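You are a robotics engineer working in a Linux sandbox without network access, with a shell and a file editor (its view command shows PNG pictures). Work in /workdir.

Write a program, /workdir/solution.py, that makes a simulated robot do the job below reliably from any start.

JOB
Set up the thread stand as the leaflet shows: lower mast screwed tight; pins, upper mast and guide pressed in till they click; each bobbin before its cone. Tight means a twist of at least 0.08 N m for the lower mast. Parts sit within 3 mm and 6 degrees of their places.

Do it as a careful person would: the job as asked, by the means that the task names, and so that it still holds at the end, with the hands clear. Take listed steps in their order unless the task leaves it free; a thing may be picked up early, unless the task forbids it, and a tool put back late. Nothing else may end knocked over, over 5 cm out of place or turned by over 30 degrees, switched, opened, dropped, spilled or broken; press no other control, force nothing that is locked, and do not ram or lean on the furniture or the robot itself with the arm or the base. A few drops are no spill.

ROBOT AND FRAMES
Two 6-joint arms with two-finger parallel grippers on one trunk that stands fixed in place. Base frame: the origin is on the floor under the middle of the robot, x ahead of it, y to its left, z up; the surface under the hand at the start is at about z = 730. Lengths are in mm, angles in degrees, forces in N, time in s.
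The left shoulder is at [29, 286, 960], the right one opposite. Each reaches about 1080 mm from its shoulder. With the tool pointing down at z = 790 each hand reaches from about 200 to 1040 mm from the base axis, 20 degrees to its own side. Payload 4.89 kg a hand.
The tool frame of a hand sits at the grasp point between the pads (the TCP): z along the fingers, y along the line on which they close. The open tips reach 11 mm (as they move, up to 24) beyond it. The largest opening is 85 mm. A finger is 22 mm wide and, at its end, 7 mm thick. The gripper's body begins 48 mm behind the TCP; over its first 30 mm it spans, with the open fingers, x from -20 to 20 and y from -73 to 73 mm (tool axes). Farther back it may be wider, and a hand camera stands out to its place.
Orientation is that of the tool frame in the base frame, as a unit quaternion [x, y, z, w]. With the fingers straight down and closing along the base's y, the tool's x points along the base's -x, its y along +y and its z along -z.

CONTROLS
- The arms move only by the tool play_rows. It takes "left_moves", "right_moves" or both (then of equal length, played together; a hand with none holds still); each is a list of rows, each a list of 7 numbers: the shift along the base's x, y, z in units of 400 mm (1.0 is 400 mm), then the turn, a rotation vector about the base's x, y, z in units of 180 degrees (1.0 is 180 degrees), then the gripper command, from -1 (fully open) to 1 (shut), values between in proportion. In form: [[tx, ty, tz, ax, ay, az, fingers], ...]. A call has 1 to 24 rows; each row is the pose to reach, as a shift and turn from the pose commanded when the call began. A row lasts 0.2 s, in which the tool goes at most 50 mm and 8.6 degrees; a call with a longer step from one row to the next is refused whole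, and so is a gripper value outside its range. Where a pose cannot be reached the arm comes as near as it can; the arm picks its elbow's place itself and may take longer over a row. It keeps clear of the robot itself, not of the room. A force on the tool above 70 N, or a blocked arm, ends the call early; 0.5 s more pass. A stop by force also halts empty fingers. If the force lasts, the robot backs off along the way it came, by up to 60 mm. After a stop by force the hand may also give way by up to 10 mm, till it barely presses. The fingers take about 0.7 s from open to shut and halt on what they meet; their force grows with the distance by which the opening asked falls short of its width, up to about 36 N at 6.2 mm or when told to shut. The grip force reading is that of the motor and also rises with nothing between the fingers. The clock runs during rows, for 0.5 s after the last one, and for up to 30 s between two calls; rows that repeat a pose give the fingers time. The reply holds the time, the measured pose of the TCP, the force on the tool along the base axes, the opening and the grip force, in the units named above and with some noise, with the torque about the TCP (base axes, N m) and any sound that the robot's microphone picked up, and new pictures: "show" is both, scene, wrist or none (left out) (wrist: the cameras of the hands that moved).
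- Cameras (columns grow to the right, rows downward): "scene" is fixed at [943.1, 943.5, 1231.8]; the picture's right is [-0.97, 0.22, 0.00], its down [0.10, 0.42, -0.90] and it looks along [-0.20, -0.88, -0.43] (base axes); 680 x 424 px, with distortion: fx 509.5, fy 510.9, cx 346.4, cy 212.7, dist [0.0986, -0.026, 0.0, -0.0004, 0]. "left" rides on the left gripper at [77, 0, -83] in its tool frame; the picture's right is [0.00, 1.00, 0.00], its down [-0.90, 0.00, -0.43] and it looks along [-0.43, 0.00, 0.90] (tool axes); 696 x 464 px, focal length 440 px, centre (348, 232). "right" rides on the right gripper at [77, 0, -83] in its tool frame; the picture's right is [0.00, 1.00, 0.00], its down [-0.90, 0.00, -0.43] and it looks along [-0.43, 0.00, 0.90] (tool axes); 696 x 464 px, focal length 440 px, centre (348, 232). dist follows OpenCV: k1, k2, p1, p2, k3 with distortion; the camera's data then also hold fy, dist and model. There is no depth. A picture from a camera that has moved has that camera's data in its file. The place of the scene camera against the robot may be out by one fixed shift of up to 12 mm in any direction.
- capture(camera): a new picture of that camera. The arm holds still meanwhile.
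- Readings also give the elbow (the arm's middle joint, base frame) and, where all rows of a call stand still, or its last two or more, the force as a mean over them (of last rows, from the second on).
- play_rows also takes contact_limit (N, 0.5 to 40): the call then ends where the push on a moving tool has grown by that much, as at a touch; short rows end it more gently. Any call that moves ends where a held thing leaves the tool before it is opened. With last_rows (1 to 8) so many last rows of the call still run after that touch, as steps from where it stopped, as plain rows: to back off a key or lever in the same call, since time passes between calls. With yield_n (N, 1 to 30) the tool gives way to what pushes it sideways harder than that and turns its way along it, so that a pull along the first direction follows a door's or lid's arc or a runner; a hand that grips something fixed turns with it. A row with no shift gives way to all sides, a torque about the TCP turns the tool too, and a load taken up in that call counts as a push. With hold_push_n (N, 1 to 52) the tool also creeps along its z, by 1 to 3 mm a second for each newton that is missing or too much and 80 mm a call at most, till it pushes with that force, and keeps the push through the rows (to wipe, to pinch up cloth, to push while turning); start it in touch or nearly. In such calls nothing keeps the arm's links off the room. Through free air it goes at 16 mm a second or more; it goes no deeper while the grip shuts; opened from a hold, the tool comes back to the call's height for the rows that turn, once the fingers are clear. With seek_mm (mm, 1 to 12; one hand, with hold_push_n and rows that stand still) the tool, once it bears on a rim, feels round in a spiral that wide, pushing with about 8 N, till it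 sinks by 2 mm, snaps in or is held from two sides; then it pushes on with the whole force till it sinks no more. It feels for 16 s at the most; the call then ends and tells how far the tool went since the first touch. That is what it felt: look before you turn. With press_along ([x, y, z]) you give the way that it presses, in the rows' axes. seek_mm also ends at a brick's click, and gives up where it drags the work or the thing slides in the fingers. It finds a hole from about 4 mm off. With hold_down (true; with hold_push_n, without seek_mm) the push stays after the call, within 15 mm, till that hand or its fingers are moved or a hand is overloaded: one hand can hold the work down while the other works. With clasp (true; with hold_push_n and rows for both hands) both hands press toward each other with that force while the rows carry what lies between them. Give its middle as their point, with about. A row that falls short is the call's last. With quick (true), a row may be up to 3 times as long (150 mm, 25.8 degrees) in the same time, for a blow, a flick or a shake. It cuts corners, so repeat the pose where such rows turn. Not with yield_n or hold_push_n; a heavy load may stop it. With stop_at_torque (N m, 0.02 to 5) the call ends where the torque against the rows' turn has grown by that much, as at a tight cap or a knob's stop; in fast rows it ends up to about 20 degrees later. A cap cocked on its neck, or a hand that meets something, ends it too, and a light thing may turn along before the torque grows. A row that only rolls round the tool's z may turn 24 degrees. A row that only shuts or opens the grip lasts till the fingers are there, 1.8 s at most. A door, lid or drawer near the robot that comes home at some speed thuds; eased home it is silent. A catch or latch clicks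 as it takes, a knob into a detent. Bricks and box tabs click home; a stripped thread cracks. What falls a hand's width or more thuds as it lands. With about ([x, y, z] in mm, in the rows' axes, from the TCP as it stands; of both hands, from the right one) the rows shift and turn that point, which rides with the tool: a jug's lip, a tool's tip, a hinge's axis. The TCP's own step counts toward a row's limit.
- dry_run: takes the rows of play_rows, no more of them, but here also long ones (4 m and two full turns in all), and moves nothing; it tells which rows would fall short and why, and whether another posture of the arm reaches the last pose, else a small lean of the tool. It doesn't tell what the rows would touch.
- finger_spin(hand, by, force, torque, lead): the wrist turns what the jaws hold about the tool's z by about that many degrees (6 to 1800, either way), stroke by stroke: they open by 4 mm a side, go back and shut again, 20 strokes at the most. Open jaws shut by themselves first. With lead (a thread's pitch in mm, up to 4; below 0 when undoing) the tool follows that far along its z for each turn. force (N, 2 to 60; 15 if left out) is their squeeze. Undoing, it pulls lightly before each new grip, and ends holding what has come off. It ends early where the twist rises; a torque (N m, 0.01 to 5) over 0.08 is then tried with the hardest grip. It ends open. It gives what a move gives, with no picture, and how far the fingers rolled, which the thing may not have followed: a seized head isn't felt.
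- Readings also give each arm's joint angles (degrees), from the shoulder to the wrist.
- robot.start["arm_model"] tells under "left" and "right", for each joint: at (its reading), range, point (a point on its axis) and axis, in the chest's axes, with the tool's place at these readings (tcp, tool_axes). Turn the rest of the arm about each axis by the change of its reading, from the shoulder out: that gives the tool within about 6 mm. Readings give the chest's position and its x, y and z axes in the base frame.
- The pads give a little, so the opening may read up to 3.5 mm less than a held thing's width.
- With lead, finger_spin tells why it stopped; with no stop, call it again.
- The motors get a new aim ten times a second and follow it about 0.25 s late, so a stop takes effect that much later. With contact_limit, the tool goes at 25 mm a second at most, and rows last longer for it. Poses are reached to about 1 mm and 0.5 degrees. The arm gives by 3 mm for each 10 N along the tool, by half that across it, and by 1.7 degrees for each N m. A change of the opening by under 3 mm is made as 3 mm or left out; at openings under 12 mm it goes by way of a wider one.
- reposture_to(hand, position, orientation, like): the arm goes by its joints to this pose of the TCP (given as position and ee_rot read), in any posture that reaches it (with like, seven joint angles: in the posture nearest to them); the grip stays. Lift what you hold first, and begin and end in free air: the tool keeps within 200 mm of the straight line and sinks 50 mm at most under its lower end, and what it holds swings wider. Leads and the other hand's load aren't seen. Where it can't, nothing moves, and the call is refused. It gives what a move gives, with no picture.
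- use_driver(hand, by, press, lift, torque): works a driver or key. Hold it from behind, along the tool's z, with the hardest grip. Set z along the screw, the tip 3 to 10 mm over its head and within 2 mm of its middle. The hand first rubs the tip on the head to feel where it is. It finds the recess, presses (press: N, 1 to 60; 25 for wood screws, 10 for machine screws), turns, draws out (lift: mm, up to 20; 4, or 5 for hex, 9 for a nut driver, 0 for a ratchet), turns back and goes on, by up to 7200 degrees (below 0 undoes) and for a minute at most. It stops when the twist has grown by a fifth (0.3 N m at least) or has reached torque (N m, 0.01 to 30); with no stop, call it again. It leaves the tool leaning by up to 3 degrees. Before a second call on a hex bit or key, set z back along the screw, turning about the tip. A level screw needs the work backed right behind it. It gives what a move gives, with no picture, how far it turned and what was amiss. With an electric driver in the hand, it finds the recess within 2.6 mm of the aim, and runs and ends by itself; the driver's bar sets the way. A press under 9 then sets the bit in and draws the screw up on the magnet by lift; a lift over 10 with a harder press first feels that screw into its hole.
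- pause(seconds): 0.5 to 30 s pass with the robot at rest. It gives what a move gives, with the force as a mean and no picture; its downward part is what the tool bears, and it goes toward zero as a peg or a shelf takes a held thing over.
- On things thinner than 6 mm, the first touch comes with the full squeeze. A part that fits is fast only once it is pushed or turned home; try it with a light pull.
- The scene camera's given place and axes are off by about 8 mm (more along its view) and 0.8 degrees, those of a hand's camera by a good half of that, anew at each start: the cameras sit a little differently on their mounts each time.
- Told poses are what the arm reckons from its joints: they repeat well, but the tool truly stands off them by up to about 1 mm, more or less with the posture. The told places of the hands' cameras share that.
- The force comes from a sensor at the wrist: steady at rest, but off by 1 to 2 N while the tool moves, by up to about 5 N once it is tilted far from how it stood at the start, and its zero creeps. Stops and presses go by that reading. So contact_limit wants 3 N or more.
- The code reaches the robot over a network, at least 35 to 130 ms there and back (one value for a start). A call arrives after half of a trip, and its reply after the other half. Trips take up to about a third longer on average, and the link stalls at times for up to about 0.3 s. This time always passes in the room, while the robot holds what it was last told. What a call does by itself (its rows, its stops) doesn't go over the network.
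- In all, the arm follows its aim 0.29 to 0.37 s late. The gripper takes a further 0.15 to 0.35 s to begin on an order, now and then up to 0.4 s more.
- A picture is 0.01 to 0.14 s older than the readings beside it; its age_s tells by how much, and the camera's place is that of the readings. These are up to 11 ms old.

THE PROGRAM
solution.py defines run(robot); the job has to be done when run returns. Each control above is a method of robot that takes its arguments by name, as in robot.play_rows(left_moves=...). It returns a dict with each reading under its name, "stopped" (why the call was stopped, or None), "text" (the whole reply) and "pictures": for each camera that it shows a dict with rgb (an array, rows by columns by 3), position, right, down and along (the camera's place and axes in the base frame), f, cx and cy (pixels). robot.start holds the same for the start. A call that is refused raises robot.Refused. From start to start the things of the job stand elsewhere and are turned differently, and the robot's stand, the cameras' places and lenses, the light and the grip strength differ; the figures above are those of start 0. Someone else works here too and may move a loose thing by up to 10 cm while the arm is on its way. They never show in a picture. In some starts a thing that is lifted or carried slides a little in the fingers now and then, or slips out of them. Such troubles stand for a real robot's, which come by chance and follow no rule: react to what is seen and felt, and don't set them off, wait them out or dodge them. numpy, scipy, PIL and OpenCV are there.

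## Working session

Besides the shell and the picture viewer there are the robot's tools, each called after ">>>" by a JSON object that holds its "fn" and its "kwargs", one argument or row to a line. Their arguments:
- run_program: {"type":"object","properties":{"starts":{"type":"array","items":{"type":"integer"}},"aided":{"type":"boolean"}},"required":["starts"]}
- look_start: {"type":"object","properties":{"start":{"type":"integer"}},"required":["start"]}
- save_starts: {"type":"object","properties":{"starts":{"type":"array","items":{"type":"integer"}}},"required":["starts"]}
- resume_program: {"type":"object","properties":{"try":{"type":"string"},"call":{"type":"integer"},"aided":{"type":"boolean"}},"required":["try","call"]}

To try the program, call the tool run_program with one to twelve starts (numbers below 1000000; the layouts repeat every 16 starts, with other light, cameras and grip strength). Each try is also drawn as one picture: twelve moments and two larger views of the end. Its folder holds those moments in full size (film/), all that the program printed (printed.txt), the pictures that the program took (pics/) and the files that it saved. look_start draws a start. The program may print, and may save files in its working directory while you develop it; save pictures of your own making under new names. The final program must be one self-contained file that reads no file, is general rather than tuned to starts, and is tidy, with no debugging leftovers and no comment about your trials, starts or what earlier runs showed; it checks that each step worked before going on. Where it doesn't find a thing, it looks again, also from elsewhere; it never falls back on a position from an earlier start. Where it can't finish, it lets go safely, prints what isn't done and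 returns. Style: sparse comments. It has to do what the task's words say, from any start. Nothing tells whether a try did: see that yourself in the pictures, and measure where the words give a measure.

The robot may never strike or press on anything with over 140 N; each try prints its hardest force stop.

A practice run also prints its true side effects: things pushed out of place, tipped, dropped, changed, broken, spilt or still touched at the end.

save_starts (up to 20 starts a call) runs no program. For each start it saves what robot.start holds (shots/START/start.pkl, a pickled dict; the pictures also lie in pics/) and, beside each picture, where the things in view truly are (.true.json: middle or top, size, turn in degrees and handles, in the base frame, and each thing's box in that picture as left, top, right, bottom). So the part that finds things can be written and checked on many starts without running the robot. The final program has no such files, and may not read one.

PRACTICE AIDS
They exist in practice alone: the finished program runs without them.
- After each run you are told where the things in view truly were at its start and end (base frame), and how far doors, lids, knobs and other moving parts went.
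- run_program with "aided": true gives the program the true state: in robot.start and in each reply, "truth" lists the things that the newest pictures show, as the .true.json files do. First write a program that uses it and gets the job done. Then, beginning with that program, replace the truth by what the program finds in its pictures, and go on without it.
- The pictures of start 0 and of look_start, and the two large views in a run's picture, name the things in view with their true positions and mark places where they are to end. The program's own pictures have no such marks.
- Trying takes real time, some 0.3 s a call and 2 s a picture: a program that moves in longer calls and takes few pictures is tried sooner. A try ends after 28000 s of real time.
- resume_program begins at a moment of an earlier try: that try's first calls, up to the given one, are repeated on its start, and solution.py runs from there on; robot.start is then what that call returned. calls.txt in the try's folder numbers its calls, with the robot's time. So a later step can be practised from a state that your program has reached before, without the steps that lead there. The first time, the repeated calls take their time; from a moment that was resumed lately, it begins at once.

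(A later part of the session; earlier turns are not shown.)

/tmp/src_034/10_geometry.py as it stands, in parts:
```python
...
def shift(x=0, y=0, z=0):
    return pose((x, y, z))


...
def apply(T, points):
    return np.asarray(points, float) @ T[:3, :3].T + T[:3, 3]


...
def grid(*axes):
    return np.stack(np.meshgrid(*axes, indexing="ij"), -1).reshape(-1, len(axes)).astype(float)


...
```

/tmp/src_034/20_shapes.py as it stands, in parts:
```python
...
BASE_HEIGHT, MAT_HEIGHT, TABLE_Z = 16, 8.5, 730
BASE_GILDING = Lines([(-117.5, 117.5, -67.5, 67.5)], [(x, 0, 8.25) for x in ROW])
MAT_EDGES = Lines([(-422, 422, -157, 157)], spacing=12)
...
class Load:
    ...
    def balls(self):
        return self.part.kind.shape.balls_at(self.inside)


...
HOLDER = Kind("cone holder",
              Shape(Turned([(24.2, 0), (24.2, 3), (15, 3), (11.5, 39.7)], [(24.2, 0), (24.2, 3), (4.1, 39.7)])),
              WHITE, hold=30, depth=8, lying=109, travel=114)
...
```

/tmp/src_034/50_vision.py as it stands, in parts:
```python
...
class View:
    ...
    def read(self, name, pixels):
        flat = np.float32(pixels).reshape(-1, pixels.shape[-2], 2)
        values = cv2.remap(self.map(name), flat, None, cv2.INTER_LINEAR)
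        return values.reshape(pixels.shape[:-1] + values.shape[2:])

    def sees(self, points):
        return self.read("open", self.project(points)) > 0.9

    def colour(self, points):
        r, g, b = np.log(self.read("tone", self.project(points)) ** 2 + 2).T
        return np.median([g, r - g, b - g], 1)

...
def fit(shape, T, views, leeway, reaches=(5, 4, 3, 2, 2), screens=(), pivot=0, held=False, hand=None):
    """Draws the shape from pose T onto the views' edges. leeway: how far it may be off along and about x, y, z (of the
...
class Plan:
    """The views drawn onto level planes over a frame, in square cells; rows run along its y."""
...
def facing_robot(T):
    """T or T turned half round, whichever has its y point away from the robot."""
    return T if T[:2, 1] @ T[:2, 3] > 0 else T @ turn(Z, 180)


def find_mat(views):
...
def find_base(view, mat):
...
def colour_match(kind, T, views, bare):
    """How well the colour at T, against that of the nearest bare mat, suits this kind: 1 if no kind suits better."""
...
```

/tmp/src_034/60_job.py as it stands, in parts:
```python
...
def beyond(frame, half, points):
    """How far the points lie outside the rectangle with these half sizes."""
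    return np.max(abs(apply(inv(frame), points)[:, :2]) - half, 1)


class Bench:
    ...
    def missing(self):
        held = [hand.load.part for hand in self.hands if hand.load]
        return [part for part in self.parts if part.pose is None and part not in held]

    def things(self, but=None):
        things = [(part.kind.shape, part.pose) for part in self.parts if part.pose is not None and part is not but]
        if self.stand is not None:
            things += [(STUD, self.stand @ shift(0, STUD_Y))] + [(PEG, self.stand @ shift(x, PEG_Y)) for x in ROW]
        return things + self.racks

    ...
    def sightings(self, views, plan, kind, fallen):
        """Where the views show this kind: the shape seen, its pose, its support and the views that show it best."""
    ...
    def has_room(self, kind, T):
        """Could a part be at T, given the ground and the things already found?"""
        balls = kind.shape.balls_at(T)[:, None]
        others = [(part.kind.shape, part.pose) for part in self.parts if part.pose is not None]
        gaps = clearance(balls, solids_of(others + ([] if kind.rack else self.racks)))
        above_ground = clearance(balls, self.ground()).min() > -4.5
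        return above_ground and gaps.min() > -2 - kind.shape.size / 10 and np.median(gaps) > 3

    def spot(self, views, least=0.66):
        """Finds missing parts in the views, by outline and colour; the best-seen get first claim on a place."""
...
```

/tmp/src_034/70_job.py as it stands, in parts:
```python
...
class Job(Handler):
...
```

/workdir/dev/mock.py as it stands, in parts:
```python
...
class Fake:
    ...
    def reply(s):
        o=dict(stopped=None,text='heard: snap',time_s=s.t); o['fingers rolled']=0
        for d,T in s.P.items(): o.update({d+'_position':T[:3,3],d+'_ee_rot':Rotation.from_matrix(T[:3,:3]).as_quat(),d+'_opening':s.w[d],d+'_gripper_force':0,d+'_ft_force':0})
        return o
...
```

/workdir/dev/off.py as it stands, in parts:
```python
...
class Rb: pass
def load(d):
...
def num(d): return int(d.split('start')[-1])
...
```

>>> {"fn": "run_program", "kwargs": {
  "starts": [200,201,202,203,204,205]
}}

```text
start 200: the program ran to its end; ended at 840 s after 359 calls; force stops 0; side effects: none; picture: runs/034_start200/film.png
truly, at the start (base frame, mm): stand base middle [725.0, 53.0, 754.0], turned -135.0 degrees; cone holder middle [836.0, 199.0, 759.0], turned -135.0 degrees; red thread cone middle [682.0, -204.0, 786.0], turned -43.0 degrees; spool cap middle [499.0, -258.0, 749.0], turned 134.0 degrees; red wound bobbin middle [753.0, -138.0, 745.0], turned -179.0 degrees; cone holder middle [973.0, 225.0, 759.0], turned 108.0 degrees; cream thread cone middle [1039.0, 277.0, 786.0], turned -9.0 degrees; spool cap middle [680.0, 162.0, 749.0], turned 24.0 degrees; cream wound bobbin middle [731.0, -93.0, 745.0], turned -64.0 degrees; cone holder middle [770.0, 315.0, 756.0], turned 156.0 degrees;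 teal thread cone middle [908.0, 133.0, 786.0], turned 60.0 degrees; spool cap middle [437.0, -168.0, 749.0], turned -169.0 degrees; teal wound bobbin middle [824.0, -32.0, 745.0], turned -135.0 degrees; spool pin middle [1039.0, 170.0, 802.0], turned -135.0 degrees; spool pin middle [1001.0, 131.0, 802.0], turned -135.0 degrees; spool pin middle [962.0, 92.0, 802.0], turned -135.0 degrees
truly, at the end (base frame, mm): stand base middle [725.0, 53.0, 754.0], turned -135.0 degrees; cone holder middle [725.0, 53.0, 775.0], turned -75.0 degrees; red thread cone middle [781.0, 110.0, 806.0], turned -44.0 degrees; spool cap middle [725.0, 53.0, 864.0], turned 164.0 degrees; red wound bobbin middle [744.0, 146.0, 761.0], turned 166.0 degrees; cone holder middle [782.0, 109.0, 775.0], turned 93.0 degrees; cream thread cone middle [724.0, 52.0, 806.0], turned -39.0 degrees; spool cap middle [781.0, 109.0, 864.0], turned 24.0 degrees; cream wound bobbin middle [688.0, 90.0, 761.0], turned -95.0 degrees; cone holder middle [668.0, -4.0, 775.0], turned -130.0 degrees; teal thread cone middle [668.0, -4.0, 806.0], turned 45.0 degrees; spool cap middle [667.0, -4.0, 864.0], turned -137.0 degrees; teal wound bobbin middle [631.0, 34.0, 761.0], turned -149.0 degrees; lower mast middle [763.0, 15.0, 805.0], turned -120.0 degrees; upper mast middle [763.0, 15.0, 893.0], turned -104.0 degrees; thread guide middle [743.0, 34.0, 948.0], turned -134.0 degrees
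cap: the fingers didn't close on it

start 201: the program ran to its end; ended at 790 s after 335 calls; force stops 0; side effects: none; picture: runs/034_start201/film.png
truly, at the start (base frame, mm): stand base middle [744.0, 86.0, 754.0], turned -134.0 degrees; cone holder middle [852.0, 251.0, 759.0], turned -46.0 degrees; red thread cone middle [589.0, -27.0, 786.0], turned -82.0 degrees; spool cap middle [665.0, 191.0, 749.0], turned -156.0 degrees; red wound bobbin middle [886.0, 47.0, 745.0], turned -134.0 degrees; cone holder middle [801.0, 344.0, 759.0], turned -179.0 degrees; cream thread cone middle [721.0, 251.0, 786.0], turned -157.0 degrees; spool cap middle [648.0, -65.0, 749.0], turned 19.0 degrees; cream wound bobbin middle [764.0, -81.0, 745.0], turned 149.0 degrees; cone holder middle [1019.0, 337.0, 759.0], turned 163.0 degrees; teal thread cone middle [915.0, 200.0, 786.0], turned -146.0 degrees; spool cap middle [629.0, 145.0, 749.0], turned -107.0 degrees; teal wound bobbin middle [845.0, 4.0, 745.0], turned -134.0 degrees; spool pin middle [1056.0, 210.0, 802.0], turned -134.0 degrees; spool pin middle [1018.0, 170.0, 802.0], turned -134.0 degrees; spool pin middle [980.0, 131.0, 802.0], turned -134.0 degrees
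truly, at the end (base frame, mm): stand base middle [744.0, 86.0, 754.0], turned -134.0 degrees; cone holder middle [689.0, 29.0, 775.0], turned 14.0 degrees; red thread cone middle [800.0, 145.0, 806.0], turned -67.0 degrees; spool cap middle [800.0, 145.0, 864.0], turned -152.0 degrees; red wound bobbin middle [762.0, 180.0, 761.0], turned 152.0 degrees; cone holder middle [745.0, 86.0, 775.0], turned -102.0 degrees; cream thread cone middle [745.0, 87.0, 806.0], turned -113.0 degrees; spool cap middle [746.0, 87.0, 864.0], turned 34.0 degrees; cream wound bobbin middle [707.0, 122.0, 761.0], turned 134.0 degrees; cone holder middle [800.0, 144.0, 775.0], turned 87.0 degrees; teal thread cone middle [689.0, 30.0, 806.0], turned -162.0 degrees; spool cap middle [690.0, 29.0, 864.0], turned -123.0 degrees; teal wound bobbin middle [652.0, 65.0, 761.0], turned -149.0 degrees; lower mast middle [783.0, 49.0, 805.0], turned -119.0 degrees; upper mast middle [783.0, 49.0, 893.0], turned -104.0 degrees; thread guide middle [763.0, 68.0, 948.0], turned -133.0 degrees

start 202: the program ran to its end; ended at 813 s after 358 calls; force stops 0; side effects: none; picture: runs/034_start202/film.png
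truly, at the start (base frame, mm): stand base middle [725.0, 124.0, 754.0], turned -135.0 degrees; cone holder middle [836.0, 270.0, 759.0], turned -135.0 degrees; red thread cone middle [702.0, -276.0, 777.0], turned -26.0 degrees; spool cap middle [569.0, 181.0, 746.0], turned 120.0 degrees; red wound bobbin middle [750.0, -21.0, 745.0], turned 180.0 degrees; cone holder middle [887.0, 396.0, 759.0], turned 91.0 degrees; cream thread cone middle [975.0, 286.0, 786.0], turned 97.0 degrees; spool cap middle [535.0, 146.0, 746.0], turned -158.0 degrees; cream wound bobbin middle [766.0, -59.0, 745.0], turned 131.0 degrees; cone holder middle [777.0, 387.0, 757.0], turned 75.0 degrees; teal thread cone middle [928.0, 208.0, 786.0], turned -10.0 degrees; spool cap middle [446.0, -121.0, 749.0], turned 7.0 degrees; teal wound bobbin middle [824.0, 39.0, 745.0], turned -135.0 degrees; spool pin middle [1040.0, 240.0, 802.0], turned -135.0 degrees; spool pin middle [1001.0, 201.0, 802.0], turned -135.0 degrees; spool pin middle [962.0, 162.0, 802.0], turned -135.0 degrees
truly, at the end (base frame, mm): stand base middle [725.0, 124.0, 754.0], turned -135.0 degrees; cone holder middle [725.0, 123.0, 775.0], turned -75.0 degrees; red thread cone middle [781.0, 180.0, 806.0], turned 3.0 degrees; spool cap middle [669.0, 68.0, 864.0], turned 107.0 degrees; red wound bobbin middle [745.0, 217.0, 761.0], turned 75.0 degrees; cone holder middle [669.0, 67.0, 775.0], turned 136.0 degrees; cream thread cone middle [724.0, 123.0, 806.0], turned 127.0 degrees; spool cap middle [724.0, 123.0, 864.0], turned -160.0 degrees; cream wound bobbin middle [688.0, 161.0, 761.0], turned 117.0 degrees; cone holder middle [782.0, 180.0, 775.0], turned 61.0 degrees; teal thread cone middle [668.0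, 67.0, 806.0], turned -25.0 degrees; spool cap middle [781.0, 180.0, 864.0], turned 37.0 degrees; teal wound bobbin middle [632.0, 104.0, 761.0], turned 119.0 degrees; lower mast middle [763.0, 86.0, 805.0], turned -120.0 degrees; upper mast middle [763.0, 86.0, 893.0], turned -106.0 degrees; thread guide middle [744.0, 105.0, 948.0], turned -136.0 degrees
red cone: it is not where it was

start 203: the program ran to its end; ended at 810 s after 349 calls; force stops 0; side effects: none; picture: runs/034_start203/film.png
truly, at the start (base frame, mm): stand base middle [425.0, 550.0, 754.0], turned -90.0 degrees; cone holder middle [407.0, 721.0, 759.0], turned -15.0 degrees; red thread cone middle [579.0, 349.0, 786.0], turned -98.0 degrees; spool cap middle [366.0, 350.0, 749.0], turned -119.0 degrees; red wound bobbin middle [523.0, 712.0, 745.0], turned 105.0 degrees; cone holder middle [456.0, 947.0, 759.0], turned 113.0 degrees; cream thread cone middle [672.0, 838.0, 777.0], turned -159.0 degrees; spool cap middle [435.0, 336.0, 749.0], turned 18.0 degrees; cream wound bobbin middle [590.0, 467.0, 745.0], turned 40.0 degrees; cone holder middle [303.0, 832.0, 759.0], turned -122.0 degrees; teal thread cone middle [485.0, 765.0, 786.0], turned -90.0 degrees; spool cap middle [274.0, 624.0, 745.0], turned 115.0 degrees; teal wound bobbin middle [524.0, 465.0, 745.0], turned 172.0 degrees; spool pin middle [565.0, 855.0, 802.0], turned -90.0 degrees; spool pin middle [565.0, 800.0, 802.0], turned -90.0 degrees; spool pin middle [565.0, 745.0, 802.0], turned -90.0 degrees
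truly, at the end (base frame, mm): stand base middle [425.0, 550.0, 754.0], turned -90.0 degrees; cone holder middle [425.0, 630.0, 775.0], turned -39.0 degrees; red thread cone middle [424.0, 630.0, 806.0], turned -56.0 degrees; spool cap middle [426.0, 551.0, 864.0], turned -89.0 degrees; red wound bobbin middle [373.0, 630.0, 761.0], turned 80.0 degrees; cone holder middle [426.0, 471.0, 775.0], turned -98.0 degrees; cream thread cone middle [425.0, 551.0, 806.0], turned -117.0 degrees; spool cap middle [426.0, 631.0, 864.0], turned 63.0 degrees; cream wound bobbin middle [374.0, 550.0, 761.0], turned 25.0 degrees; cone holder middle [426.0, 551.0, 775.0], turned -136.0 degrees; teal thread cone middle [426.0, 470.0, 806.0], turned -120.0 degrees; spool cap middle [425.0, 471.0, 864.0], turned 27.0 degrees; teal wound bobbin middle [373.0, 470.0, 761.0], turned -174.0 degrees; lower mast middle [479.0, 550.0, 805.0], turned -57.0 degrees; upper mast middle [479.0, 550.0, 893.0], turned -45.0 degrees; thread guide middle [452.0, 550.0, 948.0], turned -90.0 degrees

start 204: the program ran to its end; ended at 983 s after 423 calls; force stops 0; side effects: none; picture: runs/034_start204/film.png
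truly, at the start (base frame, mm): stand base middle [461.0, 519.0, 754.0], turned -90.0 degrees; cone holder middle [435.0, 701.0, 759.0], turned -90.0 degrees; red thread cone middle [612.0, 124.0, 786.0], turned -150.0 degrees; spool cap middle [660.0, 211.0, 747.0], turned 99.0 degrees; red wound bobbin middle [591.0, 589.0, 745.0], turned -90.0 degrees; cone holder middle [427.0, 881.0, 759.0], turned -74.0 degrees; cream thread cone middle [355.0, 829.0, 786.0], turned -96.0 degrees; spool cap middle [365.0, 363.0, 749.0], turned -144.0 degrees; cream wound bobbin middle [577.0, 423.0, 745.0], turned -18.0 degrees; cone holder middle [540.0, 797.0, 759.0], turned -180.0 degrees; teal thread cone middle [509.0, 707.0, 786.0], turned 169.0 degrees; spool cap middle [335.0, 498.0, 749.0], turned 149.0 degrees; teal wound bobbin middle [619.0, 380.0, 745.0], turned 120.0 degrees; spool pin middle [600.0, 824.0, 802.0], turned -90.0 degrees; spool pin middle [600.0, 769.0, 802.0], turned -90.0 degrees; spool pin middle [600.0, 714.0, 802.0], turned -90.0 degrees
truly, at the end (base frame, mm): stand base middle [461.0, 519.0, 754.0], turned -90.0 degrees; cone holder middle [461.0, 598.0, 775.0], turned -104.0 degrees; red thread cone middle [461.0, 599.0, 806.0], turned -91.0 degrees; spool cap middle [461.0, 599.0, 864.0], turned 150.0 degrees; red wound bobbin middle [409.0, 598.0, 761.0], turned -30.0 degrees; cone holder middle [461.0, 519.0, 775.0], turned -29.0 degrees; cream thread cone middle [460.0, 519.0, 806.0], turned -65.0 degrees; spool cap middle [461.0, 518.0, 864.0], turned -119.0 degrees; cream wound bobbin middle [409.0, 518.0, 761.0], turned -19.0 degrees; cone holder middle [462.0, 439.0, 775.0], turned -29.0 degrees; teal thread cone middle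 [461.0, 439.0, 806.0], turned 139.0 degrees; spool cap middle [461.0, 439.0, 864.0], turned 134.0 degrees; teal wound bobbin middle [410.0, 439.0, 761.0], turned -2.0 degrees; lower mast middle [515.0, 519.0, 805.0], turned -60.0 degrees; upper mast middle [515.0, 519.0, 893.0], turned -45.0 degrees; thread guide middle [488.0, 519.0, 948.0], turned -89.0 degrees
pin: it slipped out of the fingers
red cone: it sticks 6 mm above its seat
cap: it slipped out of the fingers

start 205: the program ran to its end; ended at 920 s after 393 calls; force stops 0; side effects: none; picture: runs/034_start205/film.png
truly, at the start (base frame, mm): stand base middle [725.0, 53.0, 754.0], turned -135.0 degrees; cone holder middle [836.0, 199.0, 759.0], turned -135.0 degrees; red thread cone middle [666.0, -367.0, 753.0], turned -137.0 degrees; spool cap middle [682.0, -177.0, 749.0], turned 150.0 degrees; red wound bobbin middle [735.0, -108.0, 745.0], turned 79.0 degrees; cone holder middle [744.0, 228.0, 759.0], turned -44.0 degrees; cream thread cone middle [660.0, 162.0, 786.0], turned -110.0 degrees; spool cap middle [657.0, -277.0, 749.0], turned -123.0 degrees; cream wound bobbin middle [863.0, 122.0, 745.0], turned 125.0 degrees; cone holder middle [899.0, 331.0, 759.0], turned 58.0 degrees; teal thread cone middle [919.0, 162.0, 786.0], turned -135.0 degrees; spool cap middle [524.0, 85.0, 740.0], turned 114.0 degrees; teal wound bobbin middle [824.0, -32.0, 745.0], turned -135.0 degrees; spool pin middle [1039.0, 170.0, 802.0], turned -135.0 degrees; spool pin middle [1001.0, 131.0, 802.0], turned -135.0 degrees; spool pin middle [962.0, 92.0, 802.0], turned -135.0 degrees
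truly, at the end (base frame, mm): stand base middle [725.0, 52.0, 754.0], turned -135.0 degrees; cone holder middle [725.0, 53.0, 775.0], turned -74.0 degrees; red thread cone middle [781.0, 109.0, 806.0], turned -62.0 degrees; spool cap middle [670.0, -4.0, 864.0], turned 165.0 degrees; red wound bobbin middle [745.0, 145.0, 761.0], turned 61.0 degrees; cone holder middle [669.0, -4.0, 775.0], turned 47.0 degrees; cream thread cone middle [726.0, 53.0, 806.0], turned -95.0 degrees; spool cap middle [781.0, 109.0, 864.0], turned 28.0 degrees; cream wound bobbin middle [688.0, 89.0, 761.0], turned 67.0 degrees; cone holder middle [782.0, 109.0, 775.0], turned 39.0 degrees; teal thread cone middle [670.0, -4.0, 806.0], turned -135.0 degrees; spool cap middle [726.0, 53.0, 864.0], turned 100.0 degrees; teal wound bobbin middle [632.0, 32.0, 761.0], turned -150.0 degrees; lower mast middle [764.0, 14.0, 805.0], turned -116.0 degrees; upper mast middle [764.0, 14.0, 893.0], turned -104.0 degrees; thread guide middle [744.0, 33.0, 948.0], turned -134.0 degrees
cone holder: it sticks 5 mm above its seat
```

```bash
cd /workdir && ls runs/034_start204 runs/034_start204/film | head -40; ls runs/034_start204/pics | wc -l; sed -n 1,5p runs/034_start204/calls.txt | cut -c1-200; ls runs/034_start204/film/*.json 2>/dev/null | head -3
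```

```text
runs/034_start204:
calls.txt
film
film.png
pics
printed.txt
solution.py

runs/034_start204/film:
00_0s.png
01_27s.png
02_48s.png
03_92s.png
04_197s.png
05_245s.png
06_308s.png
07_402s.png
08_507s.png
09_665s.png
10_823s.png
11_983s.png
230
1 4.5 s play_rows
2 8.6 s play_rows
3 8.7 s capture
4 13.2 s play_rows
5 13.3 s capture
```

View /workdir/runs/034_start204/film.png

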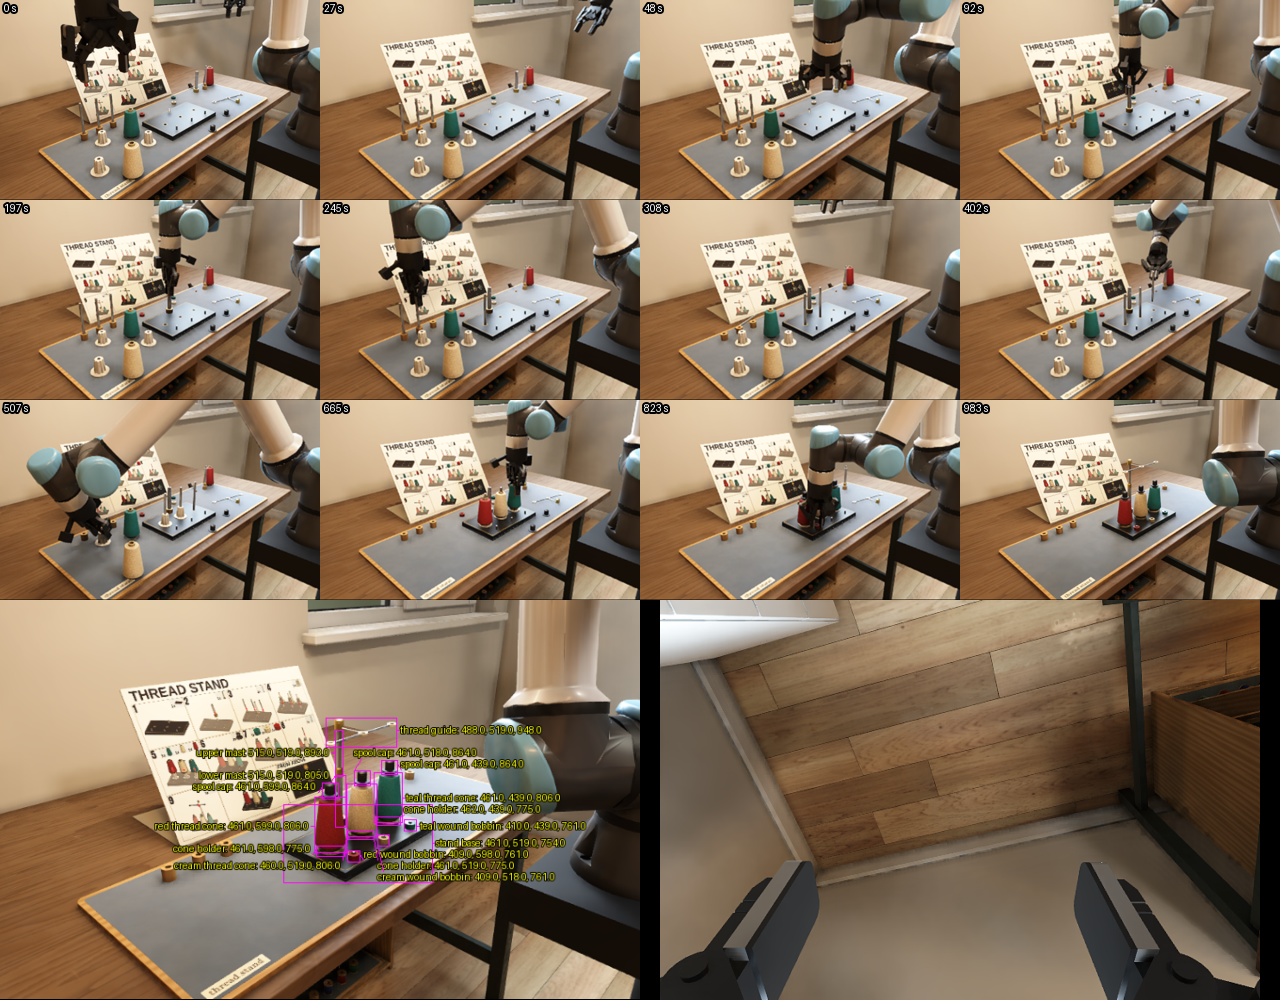

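>>> {"fn": "run_program", "kwargs": {
  "starts": [206,207,208,209,210,211]
}}

```text
start 206: the program ran to its end; ended at 2337 s after 1036 calls; force stops 0; side effects: none; picture: runs/035_start206/film.png
truly, at the start (base frame, mm): stand base middle [425.0, 550.0, 754.0], turned -90.0 degrees; cone holder middle [400.0, 732.0, 759.0], turned -90.0 degrees; red thread cone middle [299.0, 526.0, 786.0], turned -126.0 degrees; spool cap middle [593.0, 336.0, 749.0], turned -29.0 degrees; red wound bobbin middle [555.0, 620.0, 745.0], turned -90.0 degrees; cone holder middle [355.0, 903.0, 759.0], turned -99.0 degrees; cream thread cone middle [650.0, 818.0, 777.0], turned 140.0 degrees; spool cap middle [338.0, 380.0, 749.0], turned -21.0 degrees; cream wound bobbin middle [537.0, 455.0, 745.0], turned 140.0 degrees; cone holder middle [548.0, 947.0, 759.0], turned -127.0 degrees; teal thread cone middle [485.0, 765.0, 786.0], turned -90.0 degrees; spool cap middle [475.0, 158.0, 749.0], turned -93.0 degrees; teal wound bobbin middle [555.0, 560.0, 745.0], turned -90.0 degrees; spool pin middle [565.0, 855.0, 802.0], turned -90.0 degrees; spool pin middle [565.0, 800.0, 802.0], turned -90.0 degrees; spool pin middle [565.0, 745.0, 802.0], turned -90.0 degrees
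truly, at the end (base frame, mm): stand base middle [425.0, 550.0, 754.0], turned -90.0 degrees; cone holder middle [425.0, 630.0, 775.0], turned -105.0 degrees; red thread cone middle [299.0, 526.0, 786.0], turned -126.0 degrees; spool cap middle [593.0, 336.0, 749.0], turned -29.0 degrees; red wound bobbin middle [555.0, 620.0, 745.0], turned -90.0 degrees; cone holder middle [355.0, 903.0, 759.0], turned -99.0 degrees; cream thread cone middle [650.0, 818.0, 777.0], turned 140.0 degrees; spool cap middle [338.0, 380.0, 749.0], turned -21.0 degrees; cream wound bobbin middle [537.0, 455.0, 745.0], turned 140.0 degrees; cone holder middle [548.0, 947.0, 759.0], turned -127.0 degrees; teal thread cone middle [485.0, 765.0, 786.0], turned -90.0 degrees; spool cap middle [475.0, 158.0, 749.0], turned -93.0 degrees; teal wound bobbin middle [555.0, 560.0, 745.0], turned -90.0 degrees; spool pin middle [425.0, 550.0, 806.0], turned -105.0 degrees; spool pin middle [426.0, 470.0, 806.0], turned -106.0 degrees; spool pin middle [425.0, 629.0, 806.0], turned -91.0 degrees
cone holder: it is nowhere in sight
cone holder: it is nowhere in sight
cone holder: it is nowhere in sight
cone holder: it is nowhere in sight
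cone holder: it is nowhere in sight
cone holder: it is nowhere in sight
cone holder: it is nowhere in sight
cone holder: it is nowhere in sight
cone holder: it is nowhere in sight
Stopped: the cone holder could not be fitted. Not done: cone holder, cone holder, red cone, cream cone, teal cone, cap, cap, cap, red bobbin, cream bobbin, teal bobbin, upper mast, guide

start 207: the program ran to its end; ended at 883 s after 374 calls; force stops 0; side effects: none; picture: runs/035_start207/film.png
truly, at the start (base frame, mm): stand base middle [425.0, 550.0, 754.0], turned -90.0 degrees; cone holder middle [400.0, 732.0, 759.0], turned -90.0 degrees; red thread cone middle [510.0, 358.0, 786.0], turned -134.0 degrees; spool cap middle [303.0, 354.0, 749.0], turned -85.0 degrees; red wound bobbin middle [588.0, 711.0, 745.0], turned 178.0 degrees; cone holder middle [700.0, 819.0, 750.0], turned 116.0 degrees; cream thread cone middle [597.0, 912.0, 786.0], turned -69.0 degrees; spool cap middle [613.0, 308.0, 749.0], turned -175.0 degrees; cream wound bobbin middle [592.0, 466.0, 745.0], turned 103.0 degrees; cone holder middle [293.0, 836.0, 759.0], turned 106.0 degrees; teal thread cone middle [511.0, 741.0, 786.0], turned 36.0 degrees; spool cap middle [263.0, 641.0, 740.0], turned -138.0 degrees; teal wound bobbin middle [555.0, 560.0, 745.0], turned -90.0 degrees; spool pin middle [565.0, 855.0, 802.0], turned -90.0 degrees; spool pin middle [565.0, 800.0, 802.0], turned -90.0 degrees; spool pin middle [565.0, 745.0, 802.0], turned -90.0 degrees
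truly, at the end (base frame, mm): stand base middle [425.0, 550.0, 754.0], turned -90.0 degrees; cone holder middle [425.0, 550.0, 775.0], turned -90.0 degrees; red thread cone middle [425.0, 630.0, 806.0], turned -89.0 degrees; spool cap middle [425.0, 469.0, 864.0], turned -84.0 degrees; red wound bobbin middle [373.0, 630.0, 761.0], turned -166.0 degrees; cone holder middle [425.0, 630.0, 775.0], turned 131.0 degrees; cream thread cone middle [425.0, 549.0, 806.0], turned -24.0 degrees; spool cap middle [426.0, 629.0, 864.0], turned -130.0 degrees; cream wound bobbin middle [373.0, 550.0, 761.0], turned 90.0 degrees; cone holder middle [425.0, 470.0, 775.0], turned -119.0 degrees; teal thread cone middle [425.0, 470.0, 806.0], turned 22.0 degrees; spool cap middle [425.0, 549.0, 864.0], turned -168.0 degrees; teal wound bobbin middle [373.0, 470.0, 761.0], turned 112.0 degrees; lower mast middle [479.0, 550.0, 805.0], turned -60.0 degrees; upper mast middle [479.0, 550.0, 893.0], turned -44.0 degrees; thread guide middle [452.0, 549.0, 948.0], turned -89.0 degrees
teal bobbin: it slipped out of the fingers

start 208: the program ran to its end; ended at 801 s after 363 calls; force stops 0; side effects: none; picture: runs/035_start208/film.png
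truly, at the start (base frame, mm): stand base middle [725.0, 124.0, 754.0], turned -135.0 degrees; cone holder middle [840.0, 263.0, 759.0], turned -131.0 degrees; red thread cone middle [515.0, -262.0, 786.0], turned -139.0 degrees; spool cap middle [471.0, 97.0, 740.0], turned -7.0 degrees; red wound bobbin middle [866.0, 81.0, 745.0], turned -135.0 degrees; cone holder middle [996.0, 401.0, 759.0], turned 120.0 degrees; cream thread cone middle [857.0, 386.0, 786.0], turned -113.0 degrees; spool cap middle [634.0, 230.0, 749.0], turned -163.0 degrees; cream wound bobbin middle [762.0, -32.0, 745.0], turned -150.0 degrees; cone holder middle [561.0, 136.0, 759.0], turned -40.0 degrees; teal thread cone middle [899.0, 227.0, 786.0], turned 45.0 degrees; spool cap middle [721.0, 288.0, 749.0], turned -56.0 degrees; teal wound bobbin middle [750.0, -78.0, 745.0], turned -18.0 degrees; spool pin middle [1040.0, 240.0, 802.0], turned -135.0 degrees; spool pin middle [1001.0, 201.0, 802.0], turned -135.0 degrees; spool pin middle [962.0, 162.0, 802.0], turned -135.0 degrees
truly, at the end (base frame, mm): stand base middle [725.0, 124.0, 754.0], turned -135.0 degrees; cone holder middle [782.0, 180.0, 775.0], turned -131.0 degrees; red thread cone middle [782.0, 181.0, 806.0], turned -95.0 degrees; spool cap middle [669.0, 67.0, 864.0], turned -6.0 degrees; red wound bobbin middle [745.0, 217.0, 761.0], turned -91.0 degrees; cone holder middle [725.0, 124.0, 775.0], turned 105.0 degrees; cream thread cone middle [724.0, 124.0, 806.0], turned -73.0 degrees; spool cap middle [724.0, 124.0, 864.0], turned -178.0 degrees; cream wound bobbin middle [688.0, 161.0, 761.0], turned -75.0 degrees; cone holder middle [669.0, 67.0, 775.0], turned 49.0 degrees; teal thread cone middle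 [669.0, 68.0, 806.0], turned 14.0 degrees; spool cap middle [781.0, 180.0, 864.0], turned -70.0 degrees; teal wound bobbin middle [632.0, 103.0, 761.0], turned -31.0 degrees; lower mast middle [763.0, 85.0, 805.0], turned -120.0 degrees; upper mast middle [763.0, 85.0, 893.0], turned -104.0 degrees; thread guide middle [743.0, 104.0, 948.0], turned -134.0 degrees
cream cone: it is not where it was

start 209: the program ran to its end; ended at 878 s after 353 calls; force stops 0; side effects: none; picture: runs/035_start209/film.png
truly, at the start (base frame, mm): stand base middle [424.0, 554.0, 754.0], turned -90.0 degrees; cone holder middle [399.0, 736.0, 759.0], turned -90.0 degrees; red thread cone middle [557.0, 405.0, 786.0], turned 66.0 degrees; spool cap middle [607.0, 220.0, 749.0], turned 115.0 degrees; red wound bobbin middle [554.0, 624.0, 745.0], turned -90.0 degrees; cone holder middle [453.0, 945.0, 759.0], turned -21.0 degrees; cream thread cone middle [293.0, 597.0, 786.0], turned -179.0 degrees; spool cap middle [343.0, 709.0, 749.0], turned -110.0 degrees; cream wound bobbin middle [554.0, 504.0, 745.0], turned -90.0 degrees; cone holder middle [527.0, 910.0, 759.0], turned -71.0 degrees; teal thread cone middle [501.0, 745.0, 786.0], turned -165.0 degrees; spool cap middle [274.0, 489.0, 746.0], turned -98.0 degrees; teal wound bobbin middle [554.0, 564.0, 745.0], turned -90.0 degrees; spool pin middle [564.0, 859.0, 802.0], turned -90.0 degrees; spool pin middle [564.0, 804.0, 802.0], turned -90.0 degrees; spool pin middle [564.0, 749.0, 802.0], turned -90.0 degrees
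truly, at the end (base frame, mm): stand base middle [424.0, 554.0, 754.0], turned -90.0 degrees; cone holder middle [425.0, 555.0, 775.0], turned -90.0 degrees; red thread cone middle [424.0, 635.0, 806.0], turned 96.0 degrees; spool cap middle [424.0, 635.0, 864.0], turned 175.0 degrees; red wound bobbin middle [372.0, 634.0, 761.0], turned -30.0 degrees; cone holder middle [424.0, 635.0, 775.0], turned -36.0 degrees; cream thread cone middle [424.0, 555.0, 806.0], turned 121.0 degrees; spool cap middle [425.0, 555.0, 864.0], turned -141.0 degrees; cream wound bobbin middle [372.0, 554.0, 761.0], turned -46.0 degrees; cone holder middle [424.0, 475.0, 775.0], turned 94.0 degrees; teal thread cone middle [425.0, 475.0, 806.0], turned 180.0 degrees; spool cap middle [424.0, 474.0, 864.0], turned -160.0 degrees; teal wound bobbin middle [372.0, 474.0, 761.0], turned 119.0 degrees; lower mast middle [478.0, 554.0, 805.0], turned -60.0 degrees; upper mast middle [478.0, 554.0, 893.0], turned -45.0 degrees; thread guide middle [451.0, 554.0, 948.0], turned -90.0 degrees

start 210: the program ran to its end; ended at 926 s after 393 calls; force stops 0; side effects: none; picture: runs/035_start210/film.png
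truly, at the start (base frame, mm): stand base middle [425.0, 550.0, 754.0], turned -90.0 degrees; cone holder middle [375.0, 739.0, 759.0], turned -35.0 degrees; red thread cone middle [295.0, 570.0, 786.0], turned 152.0 degrees; spool cap middle [508.0, 352.0, 749.0], turned 105.0 degrees; red wound bobbin middle [551.0, 428.0, 745.0], turned -41.0 degrees; cone holder middle [331.0, 876.0, 759.0], turned -34.0 degrees; cream thread cone middle [444.0, 896.0, 786.0], turned -135.0 degrees; spool cap middle [662.0, 268.0, 740.0], turned 4.0 degrees; cream wound bobbin middle [555.0, 500.0, 745.0], turned -90.0 degrees; cone holder middle [296.0, 676.0, 759.0], turned 94.0 degrees; teal thread cone middle [490.0, 756.0, 786.0], turned 8.0 degrees; spool cap middle [273.0, 371.0, 745.0], turned -75.0 degrees; teal wound bobbin middle [471.0, 699.0, 745.0], turned -149.0 degrees; spool pin middle [565.0, 855.0, 802.0], turned -90.0 degrees; spool pin middle [565.0, 800.0, 802.0], turned -90.0 degrees; spool pin middle [565.0, 745.0, 802.0], turned -90.0 degrees
truly, at the end (base frame, mm): stand base middle [425.0, 550.0, 754.0], turned -90.0 degrees; cone holder middle [425.0, 631.0, 775.0], turned -61.0 degrees; red thread cone middle [426.0, 631.0, 806.0], turned 137.0 degrees; spool cap middle [426.0, 549.0, 864.0], turned 137.0 degrees; red wound bobbin middle [373.0, 630.0, 761.0], turned 20.0 degrees; cone holder middle [426.0, 470.0, 775.0], turned 115.0 degrees; cream thread cone middle [425.0, 550.0, 806.0], turned -106.0 degrees; spool cap middle [425.0, 631.0, 864.0], turned 48.0 degrees; cream wound bobbin middle [373.0, 550.0, 761.0], turned -46.0 degrees; cone holder middle [425.0, 550.0, 775.0], turned 79.0 degrees; teal thread cone middle [426.0,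 471.0, 806.0], turned -22.0 degrees; spool cap middle [426.0, 470.0, 864.0], turned -74.0 degrees; teal wound bobbin middle [373.0, 470.0, 761.0], turned 106.0 degrees; lower mast middle [479.0, 550.0, 805.0], turned -57.0 degrees; upper mast middle [479.0, 550.0, 893.0], turned -45.0 degrees; thread guide middle [452.0, 549.0, 948.0], turned -89.0 degrees
pin: it doesn't go in
cone holder: the fingers didn't close on it

start 211: the program ran to its end; ended at 789 s after 358 calls; force stops 0; side effects: none; picture: runs/035_start211/film.png
truly, at the start (base frame, mm): stand base middle [747.0, 93.0, 754.0], turned -134.0 degrees; cone holder middle [856.0, 241.0, 759.0], turned -134.0 degrees; red thread cone middle [540.0, -291.0, 786.0], turned -169.0 degrees; spool cap middle [679.0, -140.0, 749.0], turned 174.0 degrees; red wound bobbin middle [978.0, 171.0, 745.0], turned 49.0 degrees; cone holder middle [665.0, 227.0, 756.0], turned -69.0 degrees; cream thread cone middle [953.0, 392.0, 786.0], turned 167.0 degrees; spool cap middle [650.0, -265.0, 749.0], turned -173.0 degrees; cream wound bobbin middle [745.0, -74.0, 745.0], turned -129.0 degrees; cone holder middle [881.0, 310.0, 759.0], turned -143.0 degrees; teal thread cone middle [940.0, 206.0, 786.0], turned -134.0 degrees; spool cap middle [576.0, 93.0, 749.0], turned -53.0 degrees; teal wound bobbin middle [848.0, 10.0, 745.0], turned -134.0 degrees; spool pin middle [1060.0, 215.0, 802.0], turned -134.0 degrees; spool pin middle [1022.0, 176.0, 802.0], turned -134.0 degrees; spool pin middle [984.0, 136.0, 802.0], turned -134.0 degrees
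truly, at the end (base frame, mm): stand base middle [748.0, 93.0, 754.0], turned -134.0 degrees; cone holder middle [803.0, 150.0, 775.0], turned -138.0 degrees; red thread cone middle [803.0, 150.0, 806.0], turned -139.0 degrees; spool cap middle [747.0, 93.0, 864.0], turned -172.0 degrees; red wound bobbin middle [765.0, 186.0, 761.0], turned 48.0 degrees; cone holder middle [692.0, 35.0, 775.0], turned 7.0 degrees; cream thread cone middle [747.0, 92.0, 806.0], turned 151.0 degrees; spool cap middle [692.0, 35.0, 864.0], turned -159.0 degrees; cream wound bobbin middle [710.0, 129.0, 761.0], turned -144.0 degrees; cone holder middle [748.0, 93.0, 775.0], turned -129.0 degrees; teal thread cone middle [691.0, 34.0, 806.0], turned -149.0 degrees; spool cap middle [804.0, 150.0, 864.0], turned -38.0 degrees; teal wound bobbin middle [654.0, 71.0, 761.0], turned -179.0 degrees; lower mast middle [786.0, 55.0, 805.0], turned -119.0 degrees; upper mast middle [786.0, 55.0, 893.0], turned -106.0 degrees; thread guide middle [767.0, 74.0, 948.0], turned -134.0 degrees
cone holder: the fingers didn't close on it
```

```bash
cd /workdir && ls runs/035_start206/pics | head -40 | tr '\n' ' '; ls runs/035_start206/pics | wc -l; cat runs/035_start206/pics/$(ls runs/035_start206/pics | grep json | sed -n 5p); cat dev/mont.py; cat dev/sets.py
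```

```text
000_left.json 000_left.png 000_right.json 000_right.png 000_scene.json 000_scene.png 004_left.json 004_left.png 006_left.json 006_left.png 009_left.json 009_left.png 011_left.json 011_left.png 014_left.json 014_left.png 016_left.json 016_left.png 019_left.json 019_left.png 021_left.json 021_left.png 024_left.json 024_left.png 028_left.json 028_left.png 031_left.json 031_left.png 033_left.json 033_left.png 036_left.json 036_left.png 038_left.json 038_left.png 041_left.json 041_left.png 043_left.json 043_left.png 046_left.json 046_left.png 964
{"position": [436.7, 741.1, 1124.8], "right": [0.0011, 1.0, -0.0035], "down": [0.9989, -0.0013, -0.0459], "along": [-0.0459, -0.0034, -0.9989], "f": 439.6, "cx": 348.0, "cy": 232.0, "age_s": 0.047}import sys,cv2,numpy as np
def mont(out,files,cols=2,scale=1.0):
    ims=[cv2.imread(f) if isinstance(f,str) else f for f in files]
    ims=[cv2.resize(i,None,fx=scale,fy=scale,interpolation=cv2.INTER_CUBIC if scale>1 else cv2.INTER_AREA) for i in ims]
    h=max(i.shape[0] for i in ims); w=max(i.shape[1] for i in ims)
    rows=(len(ims)+cols-1)//cols
    M=np.zeros((rows*h,cols*w,3),np.uint8)
    for k,i in enumerate(ims): M[k//cols*h:k//cols*h+i.shape[0],k%cols*w:k%cols*w+i.shape[1]]=i
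    cv2.imwrite(out,M)
if __name__=='__main__':
    mont(sys.argv[1],sys.argv[4:],int(sys.argv[2]),float(sys.argv[3]))
"""survey datasets with true poses: SETS -> (name, job, views, true poses)"""
exec(open('/workdir/dev/off.py').read())
L=pickle.load(open('/workdir/dev/layouts.pkl','rb'))
def _make():
    out=[]
    for d in RECS[:-2]+['/workdir/runs/'+x for x in ('011_start0','015_start1','016_start13','017_start49','018_start54','018_start56')]:
        j,V,r=load(d); V=V[:14]; j.hand=V[0].hand
        if 'states' in r and r['states']: j.stand,j.mat=r['states'][0]['stand'],r['states'][0]['mat']
        else:
            if V[0].rec.get('stand') is not None and '010' not in d: j.stand=r['views'][14]['stand']
            recal(j,V); j.mat=fit(MAT_EDGES,j.mat,V,(15,15,.01,.01,.01,3),(24,16,12,8,5,3))[0]
        l=L[num(d)%16]; M=j.stand@inv(l['stand'])
        out.append(dict(name=os.path.basename(d),views=[dict(picture=v.picture,opening=v.opening) for v in V],side=j.hand.side,mount=j.hand.mount,mat=j.mat,stand=j.stand,true=[M@T for T in l['parts']],start=r['start']))
    j,V,r=load('/workdir/runs/019_start56')
    for nm,W in (('019a',V[5:13]),('019b',V[5:21])):
        out.append(dict(name=nm,views=[dict(picture=v.picture,opening=v.opening) for v in W],side='left',mount=j.hands[0].mount,mat=j.mat,stand=j.stand,true=None,start=r['start']))
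    pickle.dump(out,open('/workdir/dev/sets.pkl','wb'))
if not os.path.exists('/workdir/dev/sets.pkl'): _make()
SETS={s['name']:s for s in pickle.load(open('/workdir/dev/sets.pkl','rb'))}
def get(name):
    s=SETS[name]; rb=Rb(); rb.start=s['start']; j=Job(rb); j.mat,j.stand=s['mat'],s['stand']
    j.hand=h=j.hands[s['side']=='right']; h.mount=s['mount']; V=[]
    for v in s['views']: h.opening=v['opening']; V.append(View(v['picture'],h))
    return j,V,s['true']
def show(v,shape,T,half=55,k=4,screens=[],held=False):
    im=cv2.resize(v.picture['rgb'][...,::-1],None,fx=k,fy=k,interpolation=cv2.INTER_CUBIC)
    p,pull,miss,st=match_edges(v,shape,T,2,held,screens)
    q=st*np.exp(-.5*miss**2)
    for (x,y),s in zip((v.project(p)+.5)*k-.5,q): cv2.circle(im,(int(x),int(y)),2,(0,int(255*s),int(255*(1-s))),-1)
    c=(v.project(apply(T,shape.middle))+.5)*k
    im=cv2.getRectSubPix(im,(2*half*k,2*half*k),(float(c[0]),float(c[1]))); cv2.putText(im,'%.2f'%q.mean(),(5,20),0,.7,(255,255,255),2); return im
```

```bash
cd /workdir && P=runs/035_start206/pics; python3 dev/mont.py pics/a.png 2 1.0 $P/006_left.png $P/009_left.png $P/011_left.png $P/024_left.png
```

```text
(no output)
```

View /workdir/pics/a.png

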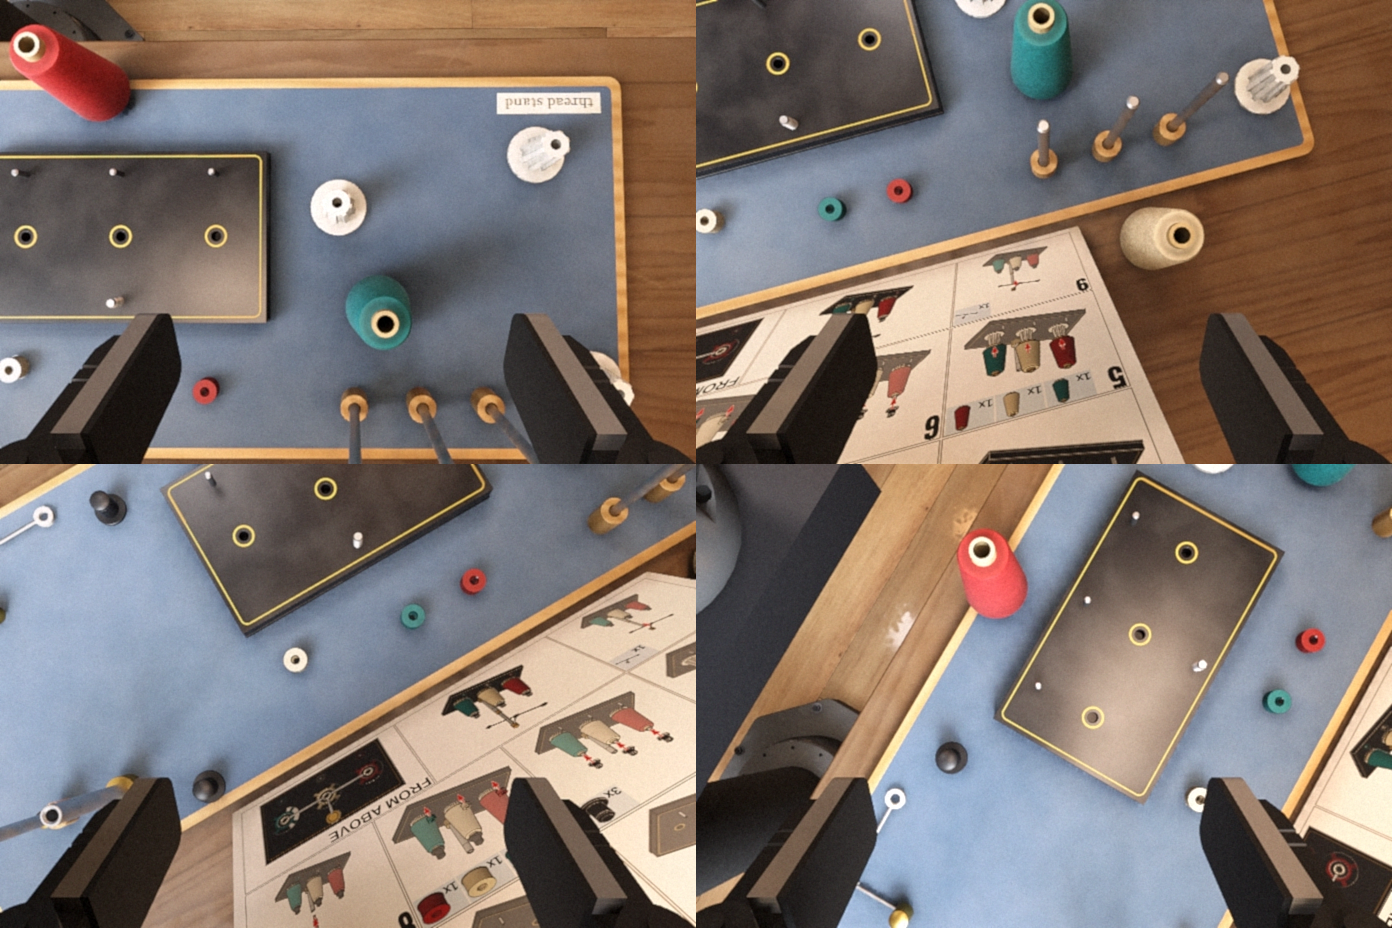

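```bash
cd /workdir && export OMP_NUM_THREADS=1 && cat > dev/pics.py <<'EOF'
"""rebuilds the survey of a final-build run from its pics/ folder"""
exec(open('/workdir/dev/off.py').read())
def picture(f):
    p=json.load(open(f[:-4]+'.json')); p['rgb']=cv2.imread(f)[...,::-1].copy(); return p
def survey_of(d,n=14):
    rb=Rb(); rb.start=pickle.load(open('/workdir/shots/%d/start.pkl'%(num(d)%16),'rb')); j=Job(rb)
    files=[f for f in sorted(glob.glob(d+'/pics/*.png'),key=lambda f:int(os.path.basename(f).split('_')[0])) if '/000_' not in f]
    j.hand=h=j.hands['right' in files[0]]
    first=[View(picture(d+'/pics/000_%s.png'%x.side),x) for x in j.hands]
    V=[View(picture(f),h) for f in files[:n]]
    j.mat=find_mat(first+V[:1]); j.stand=facing_robot(find_base(V[0],j.mat)[0])
    j.stand,s=fit(BASE_GILDING,j.stand,V[:14],(10,10,5,.05,.05,2),(12,10,8,6,4,3,2,2),j.things(),hand=h)
    j.mat[2,3]=j.stand[2,3]-BASE_HEIGHT
    j.mat=fit(MAT_EDGES,j.mat,V[:14],(15,15,.01,.01,.01,3),(24,16,12,8,5,3))[0]
    return j,V
EOF
cat > /tmp/t.py <<'EOF'
exec(open("/workdir/dev/pics.py").read())
j,V=survey_of('runs/035_start206'); j.hand.reply['time_s']=100
print(j.stand[:3,3],j.mat[:3,3])
bare = apply(j.mat, grid(np.arange(-410, 411, 12), np.arange(-145, 146, 12), [0])); bare = bare[beyond(j.stand, (123, 73), bare) > 10]
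plan=Plan(V, j.mat @ shift(0, 45), (500, 270), 2)
for sh,T,s,near in j.sightings(V,plan,HOLDER,False):
    b=bare[np.argsort(norm(bare - T[:3, 3], axis=1))]; body=apply(T,HOLDER.shape.balls[:,:3])
    c=np.median([np.subtract(*(v.colour(np.vstack([p[v.sees(p)][:300],T[:3,3]])) for p in (body,b))) for v in near],0)
    print(T[:3,3].round(),round(s,2),len(near),round(colour_match(HOLDER,T,near,bare),2),c,j.has_room(HOLDER,T))
j.spot(V)
print([p.kind.name for p in j.missing()])
EOF
python3 /tmp/t.py
```

```text
[424.99 549.77 754.52] [449.45 372.82 738.52]
[400. 732. 739.] 0.77 4 1.0 [ 0.52  0.08 -0.12] True
  spot red bobbin 0.9 [-247.  107.    6.] 0
  spot cap 0.86 [ 38. 143.  11.] 0
  spot cap 0.85 [215.  24.  11.] 0
  spot lower mast 0.84 [ 99. 110.  23.] 0
  spot guide 0.84 [ 126. -113.    6.] 0
  spot cap 0.82 [  -7. -111.   11.] 0
  spot red cone 0.82 [-154. -150.   59.] 0
  spot pin 0.82 [-372.  118.   70.] 0
  spot teal bobbin 0.81 [-187.  107.    6.] 0
  spot cream cone 0.8 [-445.  204.   51.] 0
  spot pin 0.78 [-427.  118.   70.] 0
  spot teal cone 0.78 [-392.   38.   60.] 0
  spot pin 0.78 [-482.  118.   71.] 0
  spot cream bobbin 0.78 [-82.  88.   5.] 0
  spot cone holder 0.77 [-360.  -47.   17.] 0
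  spot upper mast 0.77 [154. 100.  62.] 0
['cone holder', 'cone holder']
```

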